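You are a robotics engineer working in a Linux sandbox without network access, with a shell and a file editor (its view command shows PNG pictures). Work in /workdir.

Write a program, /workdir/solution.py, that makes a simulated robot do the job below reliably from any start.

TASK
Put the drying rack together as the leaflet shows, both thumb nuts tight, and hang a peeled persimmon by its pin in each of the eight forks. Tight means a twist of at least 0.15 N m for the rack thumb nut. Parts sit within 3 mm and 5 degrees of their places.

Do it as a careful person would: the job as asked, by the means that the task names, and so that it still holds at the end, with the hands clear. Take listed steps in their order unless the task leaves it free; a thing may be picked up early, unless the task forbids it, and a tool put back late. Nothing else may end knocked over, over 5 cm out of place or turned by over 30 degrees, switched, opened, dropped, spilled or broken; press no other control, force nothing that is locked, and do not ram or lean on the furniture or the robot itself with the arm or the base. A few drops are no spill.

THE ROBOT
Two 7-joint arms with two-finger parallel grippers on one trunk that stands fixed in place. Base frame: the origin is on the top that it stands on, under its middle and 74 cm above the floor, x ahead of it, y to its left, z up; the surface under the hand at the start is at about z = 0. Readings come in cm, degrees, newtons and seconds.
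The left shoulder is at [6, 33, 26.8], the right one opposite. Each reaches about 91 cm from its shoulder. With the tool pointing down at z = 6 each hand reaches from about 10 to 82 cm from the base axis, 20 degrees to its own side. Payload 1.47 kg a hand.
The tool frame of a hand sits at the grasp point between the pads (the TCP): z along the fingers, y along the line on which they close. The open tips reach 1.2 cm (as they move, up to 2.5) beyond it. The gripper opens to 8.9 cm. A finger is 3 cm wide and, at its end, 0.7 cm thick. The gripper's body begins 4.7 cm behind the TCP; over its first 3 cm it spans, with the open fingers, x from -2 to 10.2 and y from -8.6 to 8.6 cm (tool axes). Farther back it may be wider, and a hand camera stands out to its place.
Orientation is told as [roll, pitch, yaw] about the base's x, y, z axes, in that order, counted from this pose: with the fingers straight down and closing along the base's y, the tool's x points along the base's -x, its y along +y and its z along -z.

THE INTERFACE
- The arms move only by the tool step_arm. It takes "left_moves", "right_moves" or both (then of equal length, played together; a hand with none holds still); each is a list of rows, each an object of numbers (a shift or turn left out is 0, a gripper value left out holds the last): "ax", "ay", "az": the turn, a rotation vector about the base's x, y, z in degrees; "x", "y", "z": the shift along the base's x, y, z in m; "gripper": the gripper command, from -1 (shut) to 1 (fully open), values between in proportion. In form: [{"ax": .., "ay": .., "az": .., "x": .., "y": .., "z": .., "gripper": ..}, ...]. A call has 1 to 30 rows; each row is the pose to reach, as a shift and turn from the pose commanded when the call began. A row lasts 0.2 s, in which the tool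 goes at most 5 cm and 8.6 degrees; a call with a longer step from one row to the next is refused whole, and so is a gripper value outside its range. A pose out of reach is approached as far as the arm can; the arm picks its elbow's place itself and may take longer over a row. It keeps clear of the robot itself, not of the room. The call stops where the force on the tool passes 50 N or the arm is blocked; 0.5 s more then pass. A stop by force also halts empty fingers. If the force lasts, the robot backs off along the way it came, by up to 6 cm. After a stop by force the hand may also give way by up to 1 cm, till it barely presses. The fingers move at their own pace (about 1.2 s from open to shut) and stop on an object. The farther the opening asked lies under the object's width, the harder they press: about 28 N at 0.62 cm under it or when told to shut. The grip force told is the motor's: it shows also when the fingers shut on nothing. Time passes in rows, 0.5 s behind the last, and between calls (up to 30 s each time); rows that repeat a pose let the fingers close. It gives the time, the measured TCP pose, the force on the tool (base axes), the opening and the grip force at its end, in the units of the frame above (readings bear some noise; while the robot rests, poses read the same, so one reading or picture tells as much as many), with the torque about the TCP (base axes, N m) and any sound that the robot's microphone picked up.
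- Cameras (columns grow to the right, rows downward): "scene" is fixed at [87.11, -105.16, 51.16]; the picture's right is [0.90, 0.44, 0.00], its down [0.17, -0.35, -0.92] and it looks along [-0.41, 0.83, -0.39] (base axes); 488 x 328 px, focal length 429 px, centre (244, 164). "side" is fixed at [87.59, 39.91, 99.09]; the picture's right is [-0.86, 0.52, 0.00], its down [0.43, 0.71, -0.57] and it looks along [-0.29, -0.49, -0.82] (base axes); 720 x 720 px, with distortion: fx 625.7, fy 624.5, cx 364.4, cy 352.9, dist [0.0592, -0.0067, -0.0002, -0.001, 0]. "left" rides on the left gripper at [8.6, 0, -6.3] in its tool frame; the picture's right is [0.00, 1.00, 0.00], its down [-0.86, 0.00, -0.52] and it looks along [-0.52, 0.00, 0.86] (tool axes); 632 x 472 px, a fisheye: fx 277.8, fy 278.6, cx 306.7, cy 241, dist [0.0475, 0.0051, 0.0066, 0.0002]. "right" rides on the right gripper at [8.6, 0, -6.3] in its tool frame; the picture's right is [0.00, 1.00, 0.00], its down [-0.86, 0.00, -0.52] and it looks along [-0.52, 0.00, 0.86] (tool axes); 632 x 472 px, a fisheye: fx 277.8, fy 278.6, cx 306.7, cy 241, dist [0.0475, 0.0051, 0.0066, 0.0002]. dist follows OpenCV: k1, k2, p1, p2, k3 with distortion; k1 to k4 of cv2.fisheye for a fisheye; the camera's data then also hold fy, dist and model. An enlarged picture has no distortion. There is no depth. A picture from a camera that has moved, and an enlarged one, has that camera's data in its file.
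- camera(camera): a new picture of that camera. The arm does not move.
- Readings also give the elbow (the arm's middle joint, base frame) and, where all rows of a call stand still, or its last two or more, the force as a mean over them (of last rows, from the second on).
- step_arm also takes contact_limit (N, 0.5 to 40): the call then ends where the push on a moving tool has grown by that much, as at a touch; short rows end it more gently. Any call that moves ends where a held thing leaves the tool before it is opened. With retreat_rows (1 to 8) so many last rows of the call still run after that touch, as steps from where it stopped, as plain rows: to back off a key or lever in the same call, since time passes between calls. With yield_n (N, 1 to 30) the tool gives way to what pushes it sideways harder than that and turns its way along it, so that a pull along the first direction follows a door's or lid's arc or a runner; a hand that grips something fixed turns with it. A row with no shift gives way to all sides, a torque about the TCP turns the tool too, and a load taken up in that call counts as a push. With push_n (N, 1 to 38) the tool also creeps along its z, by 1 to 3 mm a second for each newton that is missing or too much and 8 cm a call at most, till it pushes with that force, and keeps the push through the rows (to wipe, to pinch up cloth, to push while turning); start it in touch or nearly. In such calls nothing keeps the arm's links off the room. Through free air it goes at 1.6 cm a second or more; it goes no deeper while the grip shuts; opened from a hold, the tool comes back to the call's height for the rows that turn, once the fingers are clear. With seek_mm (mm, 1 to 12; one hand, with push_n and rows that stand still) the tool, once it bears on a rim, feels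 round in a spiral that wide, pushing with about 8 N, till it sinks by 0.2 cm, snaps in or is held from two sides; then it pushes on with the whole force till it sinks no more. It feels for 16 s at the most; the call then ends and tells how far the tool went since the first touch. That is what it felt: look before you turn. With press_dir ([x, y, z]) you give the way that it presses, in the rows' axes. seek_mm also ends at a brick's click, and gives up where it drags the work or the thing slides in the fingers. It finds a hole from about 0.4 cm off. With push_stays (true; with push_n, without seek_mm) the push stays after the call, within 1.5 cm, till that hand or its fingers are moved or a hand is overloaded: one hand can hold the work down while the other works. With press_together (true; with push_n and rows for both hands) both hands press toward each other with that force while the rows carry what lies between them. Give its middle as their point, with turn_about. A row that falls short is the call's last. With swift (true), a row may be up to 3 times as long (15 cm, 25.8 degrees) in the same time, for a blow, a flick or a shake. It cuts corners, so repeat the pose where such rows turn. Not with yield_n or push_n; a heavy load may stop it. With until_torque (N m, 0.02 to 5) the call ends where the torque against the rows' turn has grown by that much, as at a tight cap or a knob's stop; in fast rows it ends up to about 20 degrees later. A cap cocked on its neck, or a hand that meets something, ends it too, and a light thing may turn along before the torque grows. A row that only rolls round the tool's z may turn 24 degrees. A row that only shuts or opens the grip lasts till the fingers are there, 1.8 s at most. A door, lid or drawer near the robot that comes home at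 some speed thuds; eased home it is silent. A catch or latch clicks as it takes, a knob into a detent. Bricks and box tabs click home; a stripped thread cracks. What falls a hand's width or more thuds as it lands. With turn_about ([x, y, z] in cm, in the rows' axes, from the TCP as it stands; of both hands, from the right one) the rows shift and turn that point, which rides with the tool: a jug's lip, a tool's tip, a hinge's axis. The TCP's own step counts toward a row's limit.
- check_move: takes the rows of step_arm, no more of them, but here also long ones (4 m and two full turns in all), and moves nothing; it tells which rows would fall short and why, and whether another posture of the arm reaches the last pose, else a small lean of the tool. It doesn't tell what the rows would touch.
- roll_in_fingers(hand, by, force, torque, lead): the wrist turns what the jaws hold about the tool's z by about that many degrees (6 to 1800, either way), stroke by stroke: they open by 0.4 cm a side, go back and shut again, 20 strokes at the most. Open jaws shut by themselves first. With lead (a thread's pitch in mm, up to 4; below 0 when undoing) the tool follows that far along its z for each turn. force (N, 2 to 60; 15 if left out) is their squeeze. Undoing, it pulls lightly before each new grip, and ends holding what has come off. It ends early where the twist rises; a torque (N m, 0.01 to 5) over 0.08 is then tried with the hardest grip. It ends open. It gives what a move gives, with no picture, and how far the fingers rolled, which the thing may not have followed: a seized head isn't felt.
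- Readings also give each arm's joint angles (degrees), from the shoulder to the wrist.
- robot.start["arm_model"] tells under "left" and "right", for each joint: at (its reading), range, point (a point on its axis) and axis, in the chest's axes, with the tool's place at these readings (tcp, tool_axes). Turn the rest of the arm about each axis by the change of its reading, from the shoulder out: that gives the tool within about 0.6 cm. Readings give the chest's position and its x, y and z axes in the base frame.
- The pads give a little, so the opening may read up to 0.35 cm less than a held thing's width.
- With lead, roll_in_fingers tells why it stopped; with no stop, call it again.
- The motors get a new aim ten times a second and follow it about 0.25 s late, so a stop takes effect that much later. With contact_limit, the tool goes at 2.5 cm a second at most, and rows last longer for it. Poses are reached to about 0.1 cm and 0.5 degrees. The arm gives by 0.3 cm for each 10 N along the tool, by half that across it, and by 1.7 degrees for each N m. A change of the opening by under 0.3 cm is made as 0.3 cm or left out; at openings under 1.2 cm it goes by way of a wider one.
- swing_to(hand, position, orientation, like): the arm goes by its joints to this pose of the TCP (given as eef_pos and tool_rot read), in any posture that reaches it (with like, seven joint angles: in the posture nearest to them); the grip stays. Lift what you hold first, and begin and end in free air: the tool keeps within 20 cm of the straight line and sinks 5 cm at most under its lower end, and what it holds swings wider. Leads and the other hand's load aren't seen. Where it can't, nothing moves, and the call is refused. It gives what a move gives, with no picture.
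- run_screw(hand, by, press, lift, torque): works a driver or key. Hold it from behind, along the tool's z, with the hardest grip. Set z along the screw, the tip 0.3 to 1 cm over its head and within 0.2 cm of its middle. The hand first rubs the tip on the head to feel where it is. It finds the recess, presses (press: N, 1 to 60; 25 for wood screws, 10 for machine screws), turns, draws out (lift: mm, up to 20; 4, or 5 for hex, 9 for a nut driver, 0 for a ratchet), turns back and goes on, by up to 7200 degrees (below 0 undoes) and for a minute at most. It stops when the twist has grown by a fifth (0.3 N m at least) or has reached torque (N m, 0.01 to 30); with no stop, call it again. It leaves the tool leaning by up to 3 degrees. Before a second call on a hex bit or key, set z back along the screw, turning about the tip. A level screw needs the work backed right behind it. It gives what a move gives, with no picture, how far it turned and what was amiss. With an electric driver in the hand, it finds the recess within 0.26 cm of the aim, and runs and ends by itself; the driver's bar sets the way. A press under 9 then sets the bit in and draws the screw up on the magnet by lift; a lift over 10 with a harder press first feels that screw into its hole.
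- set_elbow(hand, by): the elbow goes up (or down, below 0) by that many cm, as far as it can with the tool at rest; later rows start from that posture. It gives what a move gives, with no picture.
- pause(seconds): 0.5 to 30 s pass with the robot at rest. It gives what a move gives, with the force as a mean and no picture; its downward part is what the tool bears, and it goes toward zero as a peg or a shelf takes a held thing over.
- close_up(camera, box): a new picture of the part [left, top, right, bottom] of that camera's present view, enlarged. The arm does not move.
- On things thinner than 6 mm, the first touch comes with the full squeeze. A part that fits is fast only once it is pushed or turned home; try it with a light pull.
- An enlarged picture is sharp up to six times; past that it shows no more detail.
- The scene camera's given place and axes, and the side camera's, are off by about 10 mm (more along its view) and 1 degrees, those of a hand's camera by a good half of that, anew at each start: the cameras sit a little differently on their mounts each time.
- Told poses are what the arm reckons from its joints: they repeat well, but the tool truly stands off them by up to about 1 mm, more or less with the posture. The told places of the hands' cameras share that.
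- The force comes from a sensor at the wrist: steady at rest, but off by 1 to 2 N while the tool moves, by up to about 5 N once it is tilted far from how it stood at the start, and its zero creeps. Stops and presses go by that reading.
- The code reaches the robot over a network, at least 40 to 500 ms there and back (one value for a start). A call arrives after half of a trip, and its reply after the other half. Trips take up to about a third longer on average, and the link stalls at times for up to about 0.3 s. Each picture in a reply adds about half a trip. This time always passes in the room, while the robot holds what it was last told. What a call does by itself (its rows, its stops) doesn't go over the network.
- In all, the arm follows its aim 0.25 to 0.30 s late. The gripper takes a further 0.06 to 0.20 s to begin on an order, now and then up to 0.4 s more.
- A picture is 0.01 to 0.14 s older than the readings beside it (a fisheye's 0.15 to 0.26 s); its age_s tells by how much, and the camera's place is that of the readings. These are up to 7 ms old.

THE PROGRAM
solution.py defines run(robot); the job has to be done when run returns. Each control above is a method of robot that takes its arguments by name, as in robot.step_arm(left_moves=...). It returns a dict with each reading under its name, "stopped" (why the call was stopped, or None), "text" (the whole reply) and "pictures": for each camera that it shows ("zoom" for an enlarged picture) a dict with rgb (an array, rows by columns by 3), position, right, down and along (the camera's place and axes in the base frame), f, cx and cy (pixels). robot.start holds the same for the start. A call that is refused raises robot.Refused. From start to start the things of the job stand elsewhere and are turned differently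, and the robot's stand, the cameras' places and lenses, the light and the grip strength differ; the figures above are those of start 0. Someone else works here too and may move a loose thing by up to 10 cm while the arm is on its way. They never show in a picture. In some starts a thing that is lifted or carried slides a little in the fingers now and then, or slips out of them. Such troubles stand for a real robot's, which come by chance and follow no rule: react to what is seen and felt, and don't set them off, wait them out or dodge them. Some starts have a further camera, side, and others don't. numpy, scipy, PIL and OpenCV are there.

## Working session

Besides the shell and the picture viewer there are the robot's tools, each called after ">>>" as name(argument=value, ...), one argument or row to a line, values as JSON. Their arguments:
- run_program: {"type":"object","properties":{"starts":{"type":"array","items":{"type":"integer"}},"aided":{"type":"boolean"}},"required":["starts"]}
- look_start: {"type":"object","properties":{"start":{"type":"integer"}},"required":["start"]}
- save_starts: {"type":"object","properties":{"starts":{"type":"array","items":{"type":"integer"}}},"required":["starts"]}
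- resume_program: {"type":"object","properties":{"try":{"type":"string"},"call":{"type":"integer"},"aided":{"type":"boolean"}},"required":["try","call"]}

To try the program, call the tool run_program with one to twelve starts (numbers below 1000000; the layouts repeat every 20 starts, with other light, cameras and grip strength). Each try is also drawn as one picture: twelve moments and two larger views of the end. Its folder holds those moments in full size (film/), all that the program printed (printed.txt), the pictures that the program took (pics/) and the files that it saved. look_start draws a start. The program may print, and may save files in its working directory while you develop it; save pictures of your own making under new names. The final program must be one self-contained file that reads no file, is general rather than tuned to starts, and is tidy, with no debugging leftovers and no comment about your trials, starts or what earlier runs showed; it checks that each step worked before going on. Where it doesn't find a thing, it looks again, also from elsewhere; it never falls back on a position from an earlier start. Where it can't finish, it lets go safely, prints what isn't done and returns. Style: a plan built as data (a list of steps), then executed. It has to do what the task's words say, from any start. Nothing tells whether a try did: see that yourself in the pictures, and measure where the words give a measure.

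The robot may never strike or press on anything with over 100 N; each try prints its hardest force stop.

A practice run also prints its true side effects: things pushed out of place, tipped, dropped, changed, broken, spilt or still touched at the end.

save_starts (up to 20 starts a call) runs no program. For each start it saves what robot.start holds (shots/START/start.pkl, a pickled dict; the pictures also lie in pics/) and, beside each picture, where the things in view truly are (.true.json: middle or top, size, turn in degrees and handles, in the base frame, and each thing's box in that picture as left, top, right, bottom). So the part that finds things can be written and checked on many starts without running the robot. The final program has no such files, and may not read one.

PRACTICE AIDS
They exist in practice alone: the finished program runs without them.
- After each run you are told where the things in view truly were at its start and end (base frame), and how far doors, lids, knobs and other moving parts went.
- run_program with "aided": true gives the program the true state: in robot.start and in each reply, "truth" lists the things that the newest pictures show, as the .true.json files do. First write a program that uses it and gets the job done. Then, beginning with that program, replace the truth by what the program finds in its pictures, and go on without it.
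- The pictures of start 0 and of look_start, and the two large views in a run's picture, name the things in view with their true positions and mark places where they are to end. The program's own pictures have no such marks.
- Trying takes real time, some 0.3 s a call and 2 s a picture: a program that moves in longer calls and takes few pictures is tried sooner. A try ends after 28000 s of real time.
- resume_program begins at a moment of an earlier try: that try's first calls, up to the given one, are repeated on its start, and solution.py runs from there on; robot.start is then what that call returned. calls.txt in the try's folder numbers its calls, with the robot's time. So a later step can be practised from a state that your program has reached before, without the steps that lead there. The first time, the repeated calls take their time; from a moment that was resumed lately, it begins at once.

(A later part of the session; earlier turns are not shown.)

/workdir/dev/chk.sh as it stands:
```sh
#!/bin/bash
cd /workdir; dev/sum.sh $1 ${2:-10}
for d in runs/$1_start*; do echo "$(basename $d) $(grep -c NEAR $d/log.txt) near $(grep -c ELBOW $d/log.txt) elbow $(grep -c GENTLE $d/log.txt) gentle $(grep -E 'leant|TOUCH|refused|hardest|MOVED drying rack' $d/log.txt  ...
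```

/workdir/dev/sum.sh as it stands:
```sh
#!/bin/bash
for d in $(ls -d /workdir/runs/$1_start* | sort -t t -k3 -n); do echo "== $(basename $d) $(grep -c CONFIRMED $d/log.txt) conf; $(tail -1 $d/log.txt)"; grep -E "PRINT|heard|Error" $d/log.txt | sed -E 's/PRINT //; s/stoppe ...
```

>>> run_program(
  starts=[2040,2041,2042,2043,2044,2045,2046,2047,2048,2049,2050,2051],
  aided=true,
)

```text
start 2040: the program ran to its end; ended at 1013 s after 558 calls; force stops 0; side effects: none; picture: runs/050_start2040/film.png
truly, at the start (base frame, cm): drying rack base middle [49.8, -7.7, 2.4], turned 82.0 degrees; rack post middle [41.5, -42.5, 7.1], turned 90.0 degrees; rack post middle [41.5, -33.5, 7.1], turned 90.0 degrees; fork rail middle [58.3, 27.8, 2.3], turned -5.0 degrees; peeled persimmon middle [62.5, -46.2, 3.8], turned 90.0 degrees; peeled persimmon middle [62.5, -38.0, 3.8], turned 127.0 degrees; peeled persimmon middle [62.5, -29.8, 3.8], turned 164.0 degrees; peeled persimmon middle [53.5, -46.2, 3.8], turned -159.0 degrees; peeled persimmon middle [53.5, -38.0, 3.8], turned -122.0 degrees; peeled persimmon middle [53.5, -29.8, 3.8], turned -85.0 degrees; peeled persimmon middle [63.8, 16.4, 3.8], turned -89.0 degrees; peeled persimmon middle [54.9, 15.0, 3.8], turned -10.0 degrees; rack thumb nut middle [47.3, 17.4, 1.5], turned 8.0 degrees; rack thumb nut middle [42.1, 11.0, 1.5], turned -29.0 degrees; drying rack leaflet middle [23.7, 2.9, 13.3], turned 89.0 degrees; fork rail tray middle [52.8, 22.0, 0.8], turned 91.0 degrees
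truly, at the end (base frame, cm): drying rack base middle [49.8, -7.7, 2.4], turned 82.0 degrees; rack post middle [48.7, -15.6, 8.6], turned 80.0 degrees; rack post middle [50.9, 0.2, 8.6], turned 79.0 degrees; fork rail middle [49.8, -7.6, 13.3], turned -98.0 degrees; peeled persimmon middle [52.8, -20.2, 10.0], turned 89.0 degrees; peeled persimmon middle [53.8, -12.2, 10.0], turned 121.0 degrees; peeled persimmon middle [54.9, -4.4, 10.0], turned 157.0 degrees; peeled persimmon middle [43.7, -18.9, 10.0], turned -155.0 degrees; peeled persimmon middle [44.8, -11.0, 10.0], turned -112.0 degrees; peeled persimmon middle [45.8, -3.2, 10.0], turned -105.0 degrees; peeled persimmon middle [55.9, 3.6, 10.0], turned -84.0 degrees; peeled persimmon middle [46.9, 4.9, 10.0], turned 18.0 degrees; rack thumb nut middle [50.9, 0.2, 15.0], turned -16.0 degrees; rack thumb nut middle [48.7, -15.6, 15.0], turned -107.0 degrees; patchwork cloth middle [32.0, 48.3, 2.4], its own corners [[31.7, 49.5, 0.6], [35.0, 59.9, 0.6], [29.1, 44.7, 3.1], [35.2, 43.0, 1.4]], 15% lying open; flat bamboo basket middle [34.5, 49.5, 1.8], turned 90.0 degrees

start 2041: the program ran to its end; ended at 1100 s after 549 calls; force stops 0; side effects: none; picture: runs/050_start2041/film.png
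truly, at the start (base frame, cm): drying rack base middle [48.2, -6.8, 2.4], turned 90.0 degrees; rack post middle [43.0, -40.5, 7.1], turned 85.0 degrees; rack post middle [43.7, -31.6, 7.1], turned 85.0 degrees; fork rail middle [52.5, 27.0, 2.3], turned -180.0 degrees; peeled persimmon middle [63.6, -46.0, 3.8], turned 85.0 degrees; peeled persimmon middle [64.3, -37.8, 3.8], turned 122.0 degrees; peeled persimmon middle [67.4, -29.3, 3.8], turned -146.0 degrees; peeled persimmon middle [54.6, -45.2, 3.8], turned -164.0 degrees; peeled persimmon middle [55.3, -37.1, 3.8], turned -127.0 degrees; peeled persimmon middle [56.0, -28.9, 3.8], turned -90.0 degrees; peeled persimmon middle [63.0, 15.0, 3.8], turned -48.0 degrees; peeled persimmon middle [54.5, 15.0, 3.8], turned -11.0 degrees; rack thumb nut middle [48.5, 15.0, 1.5], turned 86.0 degrees; rack thumb nut middle [38.4, 14.0, 1.5], turned 63.0 degrees; drying rack leaflet middle [24.0, -8.4, 13.3], turned 90.0 degrees; fork rail tray middle [52.5, 22.0, 0.8], turned 90.0 degrees
truly, at the end (base frame, cm): drying rack base middle [48.2, -6.8, 2.4], turned 90.0 degrees; rack post middle [48.3, -14.8, 8.6], turned 88.0 degrees; rack post middle [48.2, 1.2, 8.6], turned 87.0 degrees; fork rail middle [48.2, -6.8, 13.3], turned 91.0 degrees; peeled persimmon middle [52.9, -18.8, 10.0], turned 109.0 degrees; peeled persimmon middle [52.8, -10.8, 10.0], turned 126.0 degrees; peeled persimmon middle [52.7, -2.8, 10.0], turned -142.0 degrees; peeled persimmon middle [43.7, -18.9, 10.0], turned -134.0 degrees; peeled persimmon middle [43.6, -10.9, 10.0], turned -122.0 degrees; peeled persimmon middle [43.5, -2.9, 10.0], turned -90.0 degrees; peeled persimmon middle [52.6, 5.2, 10.0], turned -20.0 degrees; peeled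 persimmon middle [43.5, 5.1, 10.0], turned 16.0 degrees; rack thumb nut middle [48.2, 1.2, 15.0], turned 82.0 degrees; rack thumb nut middle [48.3, -14.8, 15.0], turned -5.0 degrees; patchwork cloth middle [32.0, 48.3, 2.4], its own corners [[31.7, 49.5, 0.6], [35.0, 59.9, 0.6], [29.1, 44.7, 3.1], [35.2, 43.0, 1.4]], 15% lying open; flat bamboo basket middle [34.5, 49.5, 1.8], turned 90.0 degrees

start 2042: the program ran to its end; ended at 1116 s after 588 calls; force stops 0; side effects: none; picture: runs/050_start2042/film.png
truly, at the start (base frame, cm): drying rack base middle [51.8, -4.5, 2.4], turned 176.0 degrees; rack post middle [41.5, -42.5, 7.1], turned 90.0 degrees; rack post middle [41.5, -33.5, 7.1], turned 90.0 degrees; fork rail middle [52.0, 27.4, 2.3], turned -179.0 degrees; peeled persimmon middle [62.5, -46.2, 3.8], turned 90.0 degrees; peeled persimmon middle [62.5, -38.0, 3.8], turned 127.0 degrees; peeled persimmon middle [66.8, -21.9, 3.3], turned 14.0 degrees; peeled persimmon middle [53.5, -46.2, 3.8], turned -159.0 degrees; peeled persimmon middle [53.5, -38.0, 3.8], turned -122.0 degrees; peeled persimmon middle [53.5, -29.8, 3.8], turned -85.0 degrees; peeled persimmon middle [62.7, 15.5, 3.8], turned -47.0 degrees; peeled persimmon middle [54.2, 15.4, 3.8], turned -10.0 degrees; rack thumb nut middle [47.7, 14.1, 1.5], turned -91.0 degrees; rack thumb nut middle [39.6, 12.3, 1.5], turned -151.0 degrees; fork rail tray middle [52.1, 22.4, 0.8], turned 91.0 degrees; drying rack leaflet middle [24.2, -6.5, 13.3], turned 92.0 degrees
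truly, at the end (base frame, cm): drying rack base middle [51.7, -4.6, 2.4], turned 176.0 degrees; rack post middle [59.7, -5.2, 8.6], turned 83.0 degrees; rack post middle [43.7, -4.0, 8.6], turned 83.0 degrees; fork rail middle [51.8, -4.7, 13.3], turned 176.0 degrees; peeled persimmon middle [55.5, -9.5, 10.0], turned 162.0 degrees; peeled persimmon middle [56.1, -0.4, 10.0], turned 26.0 degrees; peeled persimmon middle [63.4, -10.1, 10.0], turned 87.0 degrees; peeled persimmon middle [39.5, -8.3, 10.0], turned -75.0 degrees; peeled persimmon middle [47.5, -8.9, 10.0], turned -24.0 degrees; peeled persimmon middle [40.2, 0.8, 10.0], turned -18.0 degrees; peeled persimmon middle [64.1, -1.1, 10.0], turned -114.0 degrees; peeled persimmon middle [48.2, 0.2, 10.0], turned -72.0 degrees; rack thumb nut middle [59.7, -5.2, 15.0], turned -102.0 degrees; rack thumb nut middle [43.7, -4.1, 15.0], turned 125.0 degrees; patchwork cloth middle [32.0, 48.3, 2.4], its own corners [[31.7, 49.5, 0.6], [35.0, 59.9, 0.6], [29.1, 44.7, 3.1], [35.2, 43.0, 1.4]], 15% lying open; flat bamboo basket middle [34.5, 49.5, 1.8], turned 90.0 degrees

start 2043: the program ran to its end; ended at 1163 s after 549 calls; force stops 0; side effects: none; picture: runs/050_start2043/film.png
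truly, at the start (base frame, cm): drying rack base middle [51.4, -7.2, 2.4], turned 164.0 degrees; rack post middle [43.2, -37.9, 7.1], turned 86.0 degrees; rack post middle [43.8, -28.9, 7.1], turned 86.0 degrees; fork rail middle [52.5, 27.0, 2.3], turned -180.0 degrees; peeled persimmon middle [63.9, -43.0, 3.8], turned 86.0 degrees; peeled persimmon middle [64.4, -34.8, 3.8], turned 123.0 degrees; peeled persimmon middle [65.0, -26.7, 3.8], turned 160.0 degrees; peeled persimmon middle [54.9, -42.4, 3.8], turned -163.0 degrees; peeled persimmon middle [51.3, -33.9, 3.8], turned 99.0 degrees; peeled persimmon middle [56.0, -26.0, 3.8], turned -89.0 degrees; peeled persimmon middle [63.0, 15.0, 3.8], turned -48.0 degrees; peeled persimmon middle [54.5, 15.0, 3.8], turned -11.0 degrees; rack thumb nut middle [45.2, 13.4, 1.5], turned 178.0 degrees; rack thumb nut middle [34.1, 21.1, 1.0], turned -79.0 degrees; persimmon tray middle [54.5, -34.2, 1.3], turned 86.0 degrees; drying rack leaflet middle [23.6, -8.8, 13.3], turned 93.0 degrees
truly, at the end (base frame, cm): drying rack base middle [51.5, -7.2, 2.4], turned 164.0 degrees; rack post middle [59.1, -9.4, 8.6], turned 72.0 degrees; rack post middle [43.8, -5.0, 8.6], turned 161.0 degrees; fork rail middle [51.5, -7.2, 13.3], turned 164.0 degrees; peeled persimmon middle [61.8, -14.8, 10.0], turned 170.0 degrees; peeled persimmon middle [56.6, -3.9, 10.0], turned -151.0 degrees; peeled persimmon middle [64.1, -6.1, 10.0], turned 60.0 degrees; peeled persimmon middle [38.6, -8.3, 10.0], turned -79.0 degrees; peeled persimmon middle [46.3, -10.5, 10.0], turned -176.0 degrees; peeled persimmon middle [54.0, -12.6, 10.0], turned -14.0 degrees; peeled persimmon middle [48.8, -1.9, 10.0], turned -147.0 degrees;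 peeled persimmon middle [41.1, 0.3, 10.0], turned -89.0 degrees; rack thumb nut middle [59.1, -9.4, 15.0], turned 110.0 degrees; rack thumb nut middle [43.8, -5.0, 15.0], turned -69.0 degrees; patchwork cloth middle [32.0, 48.3, 2.4], its own corners [[31.7, 49.5, 0.6], [35.0, 59.9, 0.6], [29.1, 44.7, 3.1], [35.2, 43.0, 1.4]], 15% lying open; flat bamboo basket middle [34.5, 49.5, 1.8], turned 90.0 degrees

start 2044: the program ran to its end; ended at 1508 s after 680 calls; force stops 0; side effects: none; picture: runs/050_start2044/film.png
truly, at the start (base frame, cm): drying rack base middle [52.8, -4.4, 2.4], turned -15.0 degrees; rack post middle [43.4, -42.9, 7.1], turned 89.0 degrees; rack post middle [43.5, -33.9, 7.1], turned 89.0 degrees; fork rail middle [52.5, 27.0, 2.3], turned -180.0 degrees; peeled persimmon middle [64.3, -46.9, 3.8], turned 89.0 degrees; peeled persimmon middle [64.5, -38.7, 3.8], turned 126.0 degrees; peeled persimmon middle [67.4, -21.4, 3.3], turned -104.0 degrees; peeled persimmon middle [55.3, -46.8, 3.8], turned -160.0 degrees; peeled persimmon middle [55.5, -38.6, 3.8], turned -123.0 degrees; peeled persimmon middle [55.6, -30.4, 3.8], turned -86.0 degrees; peeled persimmon middle [63.0, 15.0, 3.8], turned -48.0 degrees; peeled persimmon middle [54.9, 13.3, 3.8], turned 90.0 degrees; rack thumb nut middle [48.4, 11.7, 1.5], turned 43.0 degrees; rack thumb nut middle [43.0, 11.9, 1.5], turned -178.0 degrees; fork rail tray middle [52.5, 22.0, 0.8], turned 90.0 degrees; drying rack leaflet middle [23.9, -2.9, 13.3], turned 90.0 degrees
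truly, at the end (base frame, cm): drying rack base middle [52.8, -4.4, 2.4], turned -15.0 degrees; rack post middle [60.6, -6.5, 8.6], turned 73.0 degrees; rack post middle [45.1, -2.4, 8.6], turned 162.0 degrees; fork rail middle [52.9, -4.5, 13.3], turned 165.0 degrees; peeled persimmon middle [55.5, -9.7, 10.0], turned -176.0 degrees; peeled persimmon middle [63.4, -11.9, 10.0], turned -166.0 degrees; peeled persimmon middle [57.8, -1.0, 10.0], turned -55.0 degrees; peeled persimmon middle [40.1, -5.8, 10.0], turned 35.0 degrees; peeled persimmon middle [47.9, -7.8, 10.0], turned -38.0 degrees; peeled persimmon middle [42.4, 3.1, 10.0], turned -29.0 degrees; peeled persimmon middle [65.7, -3.3, 10.0], turned -133.0 degrees; peeled persimmon middle [50.2, 0.9, 10.0], turned -1.0 degrees; rack thumb nut middle [60.6, -6.5, 15.0], turned -24.0 degrees; rack thumb nut middle [45.1, -2.4, 15.0], turned 110.0 degrees; patchwork cloth middle [32.0, 48.3, 2.4], its own corners [[31.7, 49.5, 0.6], [35.0, 59.9, 0.6], [29.1, 44.7, 3.1], [35.2, 43.0, 1.4]], 15% lying open; flat bamboo basket middle [34.5, 49.5, 1.8], turned 90.0 degrees

start 2045: the program ran to its end; ended at 1241 s after 624 calls; force stops 0; side effects: none; picture: runs/050_start2045/film.png
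truly, at the start (base frame, cm): drying rack base middle [49.1, -7.4, 2.4], turned 87.0 degrees; rack post middle [43.3, -42.8, 7.1], turned 92.0 degrees; rack post middle [42.9, -33.8, 7.1], turned 92.0 degrees; fork rail middle [52.5, 27.0, 2.3], turned -180.0 degrees; peeled persimmon middle [64.4, -45.6, 3.8], turned 92.0 degrees; peeled persimmon middle [64.1, -37.4, 3.8], turned 129.0 degrees; peeled persimmon middle [63.7, -29.2, 3.8], turned 166.0 degrees; peeled persimmon middle [55.4, -46.0, 3.8], turned -157.0 degrees; peeled persimmon middle [55.1, -37.8, 3.8], turned -120.0 degrees; peeled persimmon middle [54.7, -29.6, 3.8], turned -83.0 degrees; peeled persimmon middle [63.0, 15.0, 3.8], turned -48.0 degrees; peeled persimmon middle [54.5, 15.0, 3.8], turned -11.0 degrees; rack thumb nut middle [44.6, 13.9, 1.5], turned 89.0 degrees; rack thumb nut middle [39.8, 12.2, 1.5], turned -149.0 degrees; fork rail tray middle [52.5, 22.0, 0.8], turned 90.0 degrees; drying rack leaflet middle [24.8, -6.8, 13.3], turned 90.0 degrees
truly, at the end (base frame, cm): drying rack base middle [49.2, -7.4, 2.4], turned 87.0 degrees; rack post middle [48.7, -15.4, 8.6], turned 85.0 degrees; rack post middle [49.5, 0.6, 8.6], turned 84.0 degrees; fork rail middle [49.0, -7.5, 13.3], turned 87.0 degrees; peeled persimmon middle [53.0, -19.7, 10.0], turned 99.0 degrees; peeled persimmon middle [53.4, -11.7, 10.0], turned 126.0 degrees; peeled persimmon middle [53.8, -3.7, 10.0], turned 152.0 degrees; peeled persimmon middle [43.9, -19.2, 10.0], turned -147.0 degrees; peeled persimmon middle [44.4, -11.2, 10.0], turned -110.0 degrees; peeled persimmon middle [44.7, -3.2, 10.0], turned -78.0 degrees; peeled persimmon middle [54.2, 4.1, 10.0], turned -37.0 degrees; peeled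 persimmon middle [45.1, 4.7, 10.0], turned -4.0 degrees; rack thumb nut middle [49.5, 0.6, 15.0], turned -57.0 degrees; rack thumb nut middle [48.7, -15.4, 15.0], turned -148.0 degrees; patchwork cloth middle [32.0, 48.3, 2.4], its own corners [[31.7, 49.5, 0.6], [35.0, 59.9, 0.6], [29.1, 44.7, 3.1], [35.2, 43.0, 1.4]], 15% lying open; flat bamboo basket middle [34.5, 49.5, 1.8], turned 90.0 degrees

start 2046: the program ran to its end; ended at 1144 s after 573 calls; force stops 0; side effects: none; picture: runs/050_start2046/film.png
truly, at the start (base frame, cm): drying rack base middle [55.7, -8.6, 2.4], turned 89.0 degrees; rack post middle [40.9, -42.6, 7.1], turned 90.0 degrees; rack post middle [40.9, -33.6, 7.1], turned 90.0 degrees; fork rail middle [51.9, 25.7, 2.3], turned 179.0 degrees; peeled persimmon middle [61.9, -46.5, 3.8], turned 90.0 degrees; peeled persimmon middle [61.9, -38.3, 3.8], turned 127.0 degrees; peeled persimmon middle [62.0, -30.1, 3.8], turned 164.0 degrees; peeled persimmon middle [52.9, -46.4, 3.8], turned -159.0 degrees; peeled persimmon middle [52.9, -38.2, 3.8], turned -122.0 degrees; peeled persimmon middle [53.0, -30.0, 3.8], turned -85.0 degrees; peeled persimmon middle [62.2, 13.5, 3.8], turned -49.0 degrees; peeled persimmon middle [53.7, 13.7, 3.8], turned -12.0 degrees; rack thumb nut middle [46.2, 13.8, 1.5], turned 89.0 degrees; rack thumb nut middle [42.7, 10.1, 1.5], turned -153.0 degrees; drying rack leaflet middle [23.8, -13.1, 13.3], turned 90.0 degrees; fork rail tray middle [51.8, 20.7, 0.8], turned 89.0 degrees
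truly, at the end (base frame, cm): drying rack base middle [55.7, -8.5, 2.4], turned 89.0 degrees; rack post middle [55.5, -16.5, 8.6], turned 87.0 degrees; rack post middle [55.8, -0.5, 8.6], turned 86.0 degrees; fork rail middle [55.6, -8.5, 13.3], turned 89.0 degrees; peeled persimmon middle [60.0, -20.5, 10.0], turned 111.0 degrees; peeled persimmon middle [60.1, -12.6, 10.0], turned 131.0 degrees; peeled persimmon middle [60.2, -4.6, 10.0], turned 149.0 degrees; peeled persimmon middle [50.9, -20.4, 10.0], turned -149.0 degrees; peeled persimmon middle [51.1, -12.5, 10.0], turned -133.0 degrees; peeled persimmon middle [51.2, -4.4, 10.0], turned -87.0 degrees; peeled persimmon middle [60.4, 3.4, 10.0], turned -21.0 degrees; peeled persimmon middle [51.3, 3.5, 10.0], turned 0.0 degrees; rack thumb nut middle [55.8, -0.5, 15.0], turned 76.0 degrees; rack thumb nut middle [55.5, -16.5, 15.0], turned 81.0 degrees; patchwork cloth middle [32.0, 48.3, 2.4], its own corners [[31.7, 49.5, 0.6], [35.0, 59.9, 0.6], [29.1, 44.7, 3.1], [35.2, 43.0, 1.4]], 15% lying open; flat bamboo basket middle [34.5, 49.5, 1.8], turned 90.0 degrees

start 2047: the program ran to its end; ended at 1432 s after 676 calls; force stops 0; side effects: none; picture: runs/050_start2047/film.png
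truly, at the start (base frame, cm): drying rack base middle [51.0, -5.5, 2.4], turned -174.0 degrees; rack post middle [42.0, -43.2, 7.1], turned 93.0 degrees; rack post middle [41.5, -34.2, 7.1], turned 93.0 degrees; fork rail middle [54.4, 28.2, 2.3], turned 1.0 degrees; peeled persimmon middle [63.2, -45.8, 3.8], turned 93.0 degrees; peeled persimmon middle [62.7, -37.6, 3.8], turned 130.0 degrees; peeled persimmon middle [62.3, -29.4, 3.8], turned 167.0 degrees; peeled persimmon middle [54.2, -46.3, 3.8], turned -156.0 degrees; peeled persimmon middle [53.8, -38.1, 3.8], turned -119.0 degrees; peeled persimmon middle [53.3, -29.9, 3.8], turned -82.0 degrees; peeled persimmon middle [61.2, 15.0, 3.8], turned 85.0 degrees; peeled persimmon middle [52.8, 10.3, 3.8], turned -19.0 degrees; rack thumb nut middle [47.5, 16.7, 1.5], turned 20.0 degrees; rack thumb nut middle [40.1, 9.2, 1.5], turned -154.0 degrees; fork rail tray middle [51.8, 20.5, 0.8], turned 89.0 degrees; drying rack leaflet middle [23.5, -1.6, 13.3], turned 93.0 degrees
truly, at the end (base frame, cm): drying rack base middle [51.1, -5.7, 2.4], turned -174.0 degrees; rack post middle [59.0, -4.9, 8.6], turned 93.0 degrees; rack post middle [43.1, -6.5, 8.6], turned 94.0 degrees; fork rail middle [51.1, -5.7, 13.3], turned 6.0 degrees; peeled persimmon middle [46.5, -1.7, 10.0], turned 31.0 degrees; peeled persimmon middle [55.7, -9.8, 10.0], turned -141.0 degrees; peeled persimmon middle [63.6, -9.0, 10.0], turned -99.0 degrees; peeled persimmon middle [39.7, -11.5, 10.0], turned -40.0 degrees; peeled persimmon middle [38.6, -2.6, 10.0], turned 176.0 degrees; peeled persimmon middle [47.7, -10.7, 10.0], turned 21.0 degrees; peeled persimmon middle [62.5, 0.1, 10.0], turned 37.0 degrees; peeled persimmon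 middle [54.4, -0.8, 10.0], turned -159.0 degrees; rack thumb nut middle [59.0, -4.9, 15.0], turned -95.0 degrees; rack thumb nut middle [43.1, -6.5, 15.0], turned 176.0 degrees; patchwork cloth middle [32.0, 48.3, 2.4], its own corners [[31.7, 49.5, 0.6], [35.0, 59.9, 0.6], [29.1, 44.7, 3.1], [35.2, 43.0, 1.4]], 15% lying open; flat bamboo basket middle [34.5, 49.5, 1.8], turned 90.0 degrees

start 2048: the program ran to its end; ended at 1437 s after 744 calls; force stops 0; side effects: gam fruit2 broken; picture: runs/050_start2048/film.png
truly, at the start (base frame, cm): drying rack base middle [53.7, -7.8, 2.4], turned -9.0 degrees; rack post middle [41.2, -41.6, 7.1], turned 83.0 degrees; rack post middle [42.3, -32.6, 7.1], turned 83.0 degrees; fork rail middle [55.3, 26.9, 2.3], turned 179.0 degrees; peeled persimmon middle [61.6, -47.8, 3.8], turned 83.0 degrees; peeled persimmon middle [62.6, -39.6, 3.8], turned 120.0 degrees; peeled persimmon middle [63.5, -31.5, 3.8], turned 157.0 degrees; peeled persimmon middle [49.7, -46.8, 3.8], turned -66.0 degrees; peeled persimmon middle [53.6, -38.5, 3.8], turned -129.0 degrees; peeled persimmon middle [54.6, -30.4, 3.8], turned -92.0 degrees; peeled persimmon middle [63.0, 15.0, 3.8], turned -48.0 degrees; peeled persimmon middle [54.5, 15.0, 3.8], turned -11.0 degrees; rack thumb nut middle [40.2, 16.1, 1.5], turned 10.0 degrees; rack thumb nut middle [35.9, 6.0, 1.3], turned -16.0 degrees; drying rack leaflet middle [24.0, -8.0, 13.3], turned 90.0 degrees; fork rail tray middle [52.5, 22.0, 0.8], turned 90.0 degrees
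truly, at the end (base frame, cm): drying rack base middle [53.8, -7.8, 2.4], turned -9.0 degrees; rack post middle [61.6, -9.0, 8.6], turned 80.0 degrees; rack post middle [45.9, -6.6, 8.6], turned 79.0 degrees; fork rail middle [53.8, -7.9, 13.3], turned 172.0 degrees; peeled persimmon middle [57.1, -12.9, 10.0], turned 172.0 degrees; peeled persimmon middle [65.1, -14.1, 10.0], turned -159.0 degrees; peeled persimmon middle [66.3, -5.2, 10.0], turned 63.0 degrees; peeled persimmon middle [41.3, -10.6, 10.0], turned 33.0 degrees; peeled persimmon middle [49.1, -11.7, 10.0], turned -43.0 degrees; peeled persimmon middle [42.6, -1.6, 10.0], turned 93.0 degrees; peeled persimmon middle [58.5, -4.0, 10.0], turned -143.0 degrees; peeled persimmon middle [50.4, -2.8, 10.0], turned -96.0 degrees; rack thumb nut middle [61.6, -9.0, 15.0], turned 27.0 degrees; rack thumb nut middle [45.9, -6.6, 15.0], turned -64.0 degrees; patchwork cloth middle [32.0, 48.3, 2.4], its own corners [[31.7, 49.5, 0.6], [35.0, 59.9, 0.6], [29.1, 44.7, 3.1], [35.2, 43.0, 1.4]], 15% lying open; flat bamboo basket middle [34.5, 49.5, 1.8], turned 90.0 degrees

start 2049: the program ran to its end; ended at 1176 s after 614 calls; force stops 0; side effects: none; picture: runs/050_start2049/film.png
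truly, at the start (base frame, cm): drying rack base middle [57.2, -7.6, 2.4], turned -41.0 degrees; rack post middle [42.8, -42.3, 7.1], turned 89.0 degrees; rack post middle [43.0, -33.3, 7.1], turned 89.0 degrees; fork rail middle [52.5, 27.0, 2.3], turned -180.0 degrees; peeled persimmon middle [63.7, -46.5, 3.8], turned 89.0 degrees; peeled persimmon middle [63.9, -38.3, 3.8], turned 126.0 degrees; peeled persimmon middle [64.1, -30.1, 3.8], turned 163.0 degrees; peeled persimmon middle [48.2, -46.2, 3.8], turned 85.0 degrees; peeled persimmon middle [50.4, -38.4, 3.8], turned -10.0 degrees; peeled persimmon middle [55.1, -29.9, 3.8], turned -86.0 degrees; peeled persimmon middle [63.0, 15.0, 3.8], turned -48.0 degrees; peeled persimmon middle [54.5, 15.0, 3.8], turned -11.0 degrees; rack thumb nut middle [46.5, 13.7, 1.5], turned 20.0 degrees; rack thumb nut middle [38.1, 7.0, 1.0], turned -25.0 degrees; drying rack leaflet middle [23.6, -7.9, 13.3], turned 87.0 degrees; persimmon tray middle [53.9, -38.0, 1.3], turned 89.0 degrees
truly, at the end (base frame, cm): drying rack base middle [57.2, -7.6, 2.4], turned -41.0 degrees; rack post middle [63.3, -12.8, 8.6], turned 136.0 degrees; rack post middle [51.2, -2.3, 8.6], turned 136.0 degrees; fork rail middle [57.1, -7.6, 13.3], turned 140.0 degrees; peeled persimmon middle [63.4, -18.9, 10.0], turned 154.0 degrees; peeled persimmon middle [69.3, -11.8, 10.0], turned -177.0 degrees; peeled persimmon middle [63.3, -6.7, 10.0], turned 163.0 degrees; peeled persimmon middle [45.1, -3.3, 10.0], turned 150.0 degrees; peeled persimmon middle [51.2, -8.5, 10.0], turned 35.0 degrees; peeled persimmon middle [57.3, -13.7, 10.0], turned -31.0 degrees; peeled persimmon middle [57.1, -1.5, 10.0], turned -148.0 degrees; peeled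 persimmon middle [51.0, 3.6, 10.0], turned -115.0 degrees; rack thumb nut middle [63.3, -12.8, 15.0], turned -49.0 degrees; rack thumb nut middle [51.2, -2.3, 15.0], turned -98.0 degrees; patchwork cloth middle [32.0, 48.3, 2.4], its own corners [[31.7, 49.5, 0.6], [35.0, 59.9, 0.6], [29.1, 44.7, 3.1], [35.2, 43.0, 1.4]], 15% lying open; flat bamboo basket middle [34.5, 49.5, 1.8], turned 90.0 degrees

start 2050: the program ran to its end; ended at 218 s after 114 calls; force stops 0; side effects: none; picture: runs/050_start2050/film.png
truly, at the start (base frame, cm): drying rack base middle [54.6, -5.1, 2.4], turned 14.0 degrees; rack post middle [41.8, -41.8, 7.1], turned 86.0 degrees; rack post middle [42.4, -32.9, 7.1], turned 86.0 degrees; fork rail middle [52.5, 27.0, 2.3], turned -180.0 degrees; peeled persimmon middle [62.5, -47.0, 3.8], turned 86.0 degrees; peeled persimmon middle [63.0, -38.8, 3.8], turned 123.0 degrees; peeled persimmon middle [66.8, -29.3, 3.8], turned -156.0 degrees; peeled persimmon middle [53.5, -46.3, 3.8], turned -163.0 degrees; peeled persimmon middle [54.0, -38.2, 3.8], turned -126.0 degrees; peeled persimmon middle [54.6, -30.0, 3.8], turned -89.0 degrees; peeled persimmon middle [63.0, 15.0, 3.8], turned -48.0 degrees; peeled persimmon middle [54.5, 15.0, 3.8], turned -11.0 degrees; rack thumb nut middle [42.4, 13.8, 1.5], turned 30.0 degrees; rack thumb nut middle [28.2, 17.9, 1.0], turned -33.0 degrees; persimmon tray middle [53.0, -38.1, 1.3], turned 86.0 degrees; fork rail tray middle [52.5, 22.0, 0.8], turned 90.0 degrees
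truly, at the end (base frame, cm): drying rack base middle [54.6, -5.1, 2.4], turned 14.0 degrees; rack post middle [41.8, -41.8, 7.1], turned 86.0 degrees; rack post middle [42.4, -32.9, 7.1], turned 86.0 degrees; fork rail middle [52.5, 27.0, 2.3], turned -180.0 degrees; peeled persimmon middle [62.5, -47.0, 3.8], turned 86.0 degrees; peeled persimmon middle [63.0, -38.8, 3.8], turned 123.0 degrees; peeled persimmon middle [66.8, -29.3, 3.8], turned -156.0 degrees; peeled persimmon middle [53.5, -46.3, 3.8], turned -163.0 degrees; peeled persimmon middle [54.0, -38.2, 3.8], turned -126.0 degrees; peeled persimmon middle [54.6, -30.0, 3.8], turned -89.0 degrees; peeled persimmon middle [63.0, 15.0, 3.8], turned -48.0 degrees; peeled persimmon middle [54.5, 15.0, 3.8], turned -11.0 degrees; rack thumb nut middle [42.4, 13.8, 1.5], turned 30.0 degrees; rack thumb nut middle [28.2, 17.9, 1.0], turned -33.0 degrees; patchwork cloth middle [32.0, 48.3, 2.4], its own corners [[31.7, 49.5, 0.6], [35.0, 59.9, 0.6], [29.1, 44.7, 3.1], [35.2, 43.0, 1.4]], 15% lying open; flat bamboo basket middle [34.5, 49.5, 1.8], turned 90.0 degrees

start 2051: the program ran to its end; ended at 1283 s after 558 calls; force stops 0; side effects: none; picture: runs/050_start2051/film.png
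truly, at the start (base frame, cm): drying rack base middle [49.6, -9.1, 2.4], turned 90.0 degrees; rack post middle [43.4, -43.1, 7.1], turned 91.0 degrees; rack post middle [43.3, -34.1, 7.1], turned 91.0 degrees; fork rail middle [52.4, 25.9, 2.3], turned -179.0 degrees; peeled persimmon middle [64.5, -46.4, 3.8], turned 91.0 degrees; peeled persimmon middle [64.4, -38.2, 3.8], turned 128.0 degrees; peeled persimmon middle [64.2, -30.0, 3.8], turned 165.0 degrees; peeled persimmon middle [55.5, -46.6, 3.8], turned -158.0 degrees; peeled persimmon middle [55.4, -38.4, 3.8], turned -121.0 degrees; peeled persimmon middle [55.2, -30.2, 3.8], turned -84.0 degrees; peeled persimmon middle [63.1, 14.1, 3.8], turned -47.0 degrees; peeled persimmon middle [54.6, 14.0, 3.8], turned -10.0 degrees; rack thumb nut middle [46.6, 9.5, 1.5], turned -20.0 degrees; rack thumb nut middle [42.4, 17.0, 1.5], turned 85.0 degrees; drying rack leaflet middle [24.9, 1.7, 13.3], turned 91.0 degrees; fork rail tray middle [52.5, 20.9, 0.8], turned 91.0 degrees
truly, at the end (base frame, cm): drying rack base middle [49.6, -9.2, 2.4], turned 90.0 degrees; rack post middle [49.6, -17.1, 8.6], turned 87.0 degrees; rack post middle [49.6, -1.2, 8.6], turned 87.0 degrees; fork rail middle [49.7, -9.2, 13.3], turned 90.0 degrees; peeled persimmon middle [54.2, -21.2, 10.0], turned 89.0 degrees; peeled persimmon middle [54.3, -13.2, 10.0], turned 126.0 degrees; peeled persimmon middle [54.3, -5.2, 10.0], turned 172.0 degrees; peeled persimmon middle [45.1, -21.2, 10.0], turned -147.0 degrees; peeled persimmon middle [45.2, -13.2, 10.0], turned -106.0 degrees; peeled persimmon middle [45.2, -5.2, 10.0], turned -31.0 degrees; peeled persimmon middle [54.3, 2.7, 10.0], turned -45.0 degrees; peeled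 persimmon middle [45.2, 2.8, 10.0], turned 17.0 degrees; rack thumb nut middle [49.6, -1.2, 15.0], turned -55.0 degrees; rack thumb nut middle [49.6, -17.1, 15.0], turned -5.0 degrees; patchwork cloth middle [32.0, 48.3, 2.4], its own corners [[31.7, 49.5, 0.6], [35.0, 59.9, 0.6], [29.1, 44.7, 3.1], [35.2, 43.0, 1.4]], 15% lying open; flat bamboo basket middle [34.5, 49.5, 1.8], turned 90.0 degrees
```

```bash
cd /workdir; dev/chk.sh 050
```

```text
== 050_start2040 23 conf; 558 real 550 cpu 45
== 050_start2041 23 conf; 549 real 604 cpu 45
== 050_start2042 23 conf; 588 real 622 cpu 52
473  the persimmon at fork 6: the persimmon has moved 
== 050_start2043 23 conf; 549 real 629 cpu 45
== 050_start2044 23 conf; 680 real 801 cpu 86
106  the rail at the posts: the left hand was stopped: the held thing left the tool 
550  the persimmon at fork 8: the right hand was stopped: the held thing left the tool 
== 050_start2045 23 conf; 624 real 682 cpu 73
== 050_start2046 23 conf; 573 real 615 cpu 45
== 050_start2047 23 conf; 676 real 797 cpu 94
61  the post at the first socket: the post isn't in the fingers 
121  the rail at the posts: the left hand was stopped: the held thing left the tool 
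486  the persimmon at fork 5: the persimmon has moved 
590  the persimmon at fork 8: the pin doesn't slide into the fork x2
== 050_start2048 23 conf; 744 real 793 cpu 91
110  the rail at the posts: the left hand was stopped: the held thing left the tool 
578  heard: thud | the held thing left the tool 
578  the persimmon at fork 4: the right hand was stopped: the held thing left the tool 
== 050_start2049 23 conf; 614 real 667 cpu 65
378  the persimmon at fork 2: the right hand was stopped: the held thing left the tool 
== 050_start2050 0 conf; 114 real 128 cpu 9
33  mapping the table: the left camera's pictures of the base don't agree x4
114  Not done: the post at the first socket, the second socket. 
114  Not done: the rail at the posts. 
114  Not done: the thumb nut at the first stud, the second stud. 
114  Not done: the persimmon at fork 1, fork 2, fork 3, fork 4, fork 5, fork 6, fork 7, fork 8. 
== 050_start2051 23 conf; 558 real 663 cpu 51
050_start2040 0 near 3 elbow 1 gentle 
050_start2041 0 near 2 elbow 0 gentle 
050_start2042 0 near 4 elbow 0 gentle 
050_start2043 0 near 0 elbow 0 gentle 
050_start2044 0 near 1 elbow 1 gentle 
050_start2045 0 near 4 elbow 2 gentle 
050_start2046 0 near 4 elbow 0 gentle 
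050_start2047 0 near 1 elbow 0 gentle 
050_start2048 0 near 7 elbow 1 gentle 
050_start2049 0 near 4 elbow 0 gentle 
050_start2050 0 near 1 elbow 0 gentle 
050_start2051 0 near 2 elbow 2 gentle 
```

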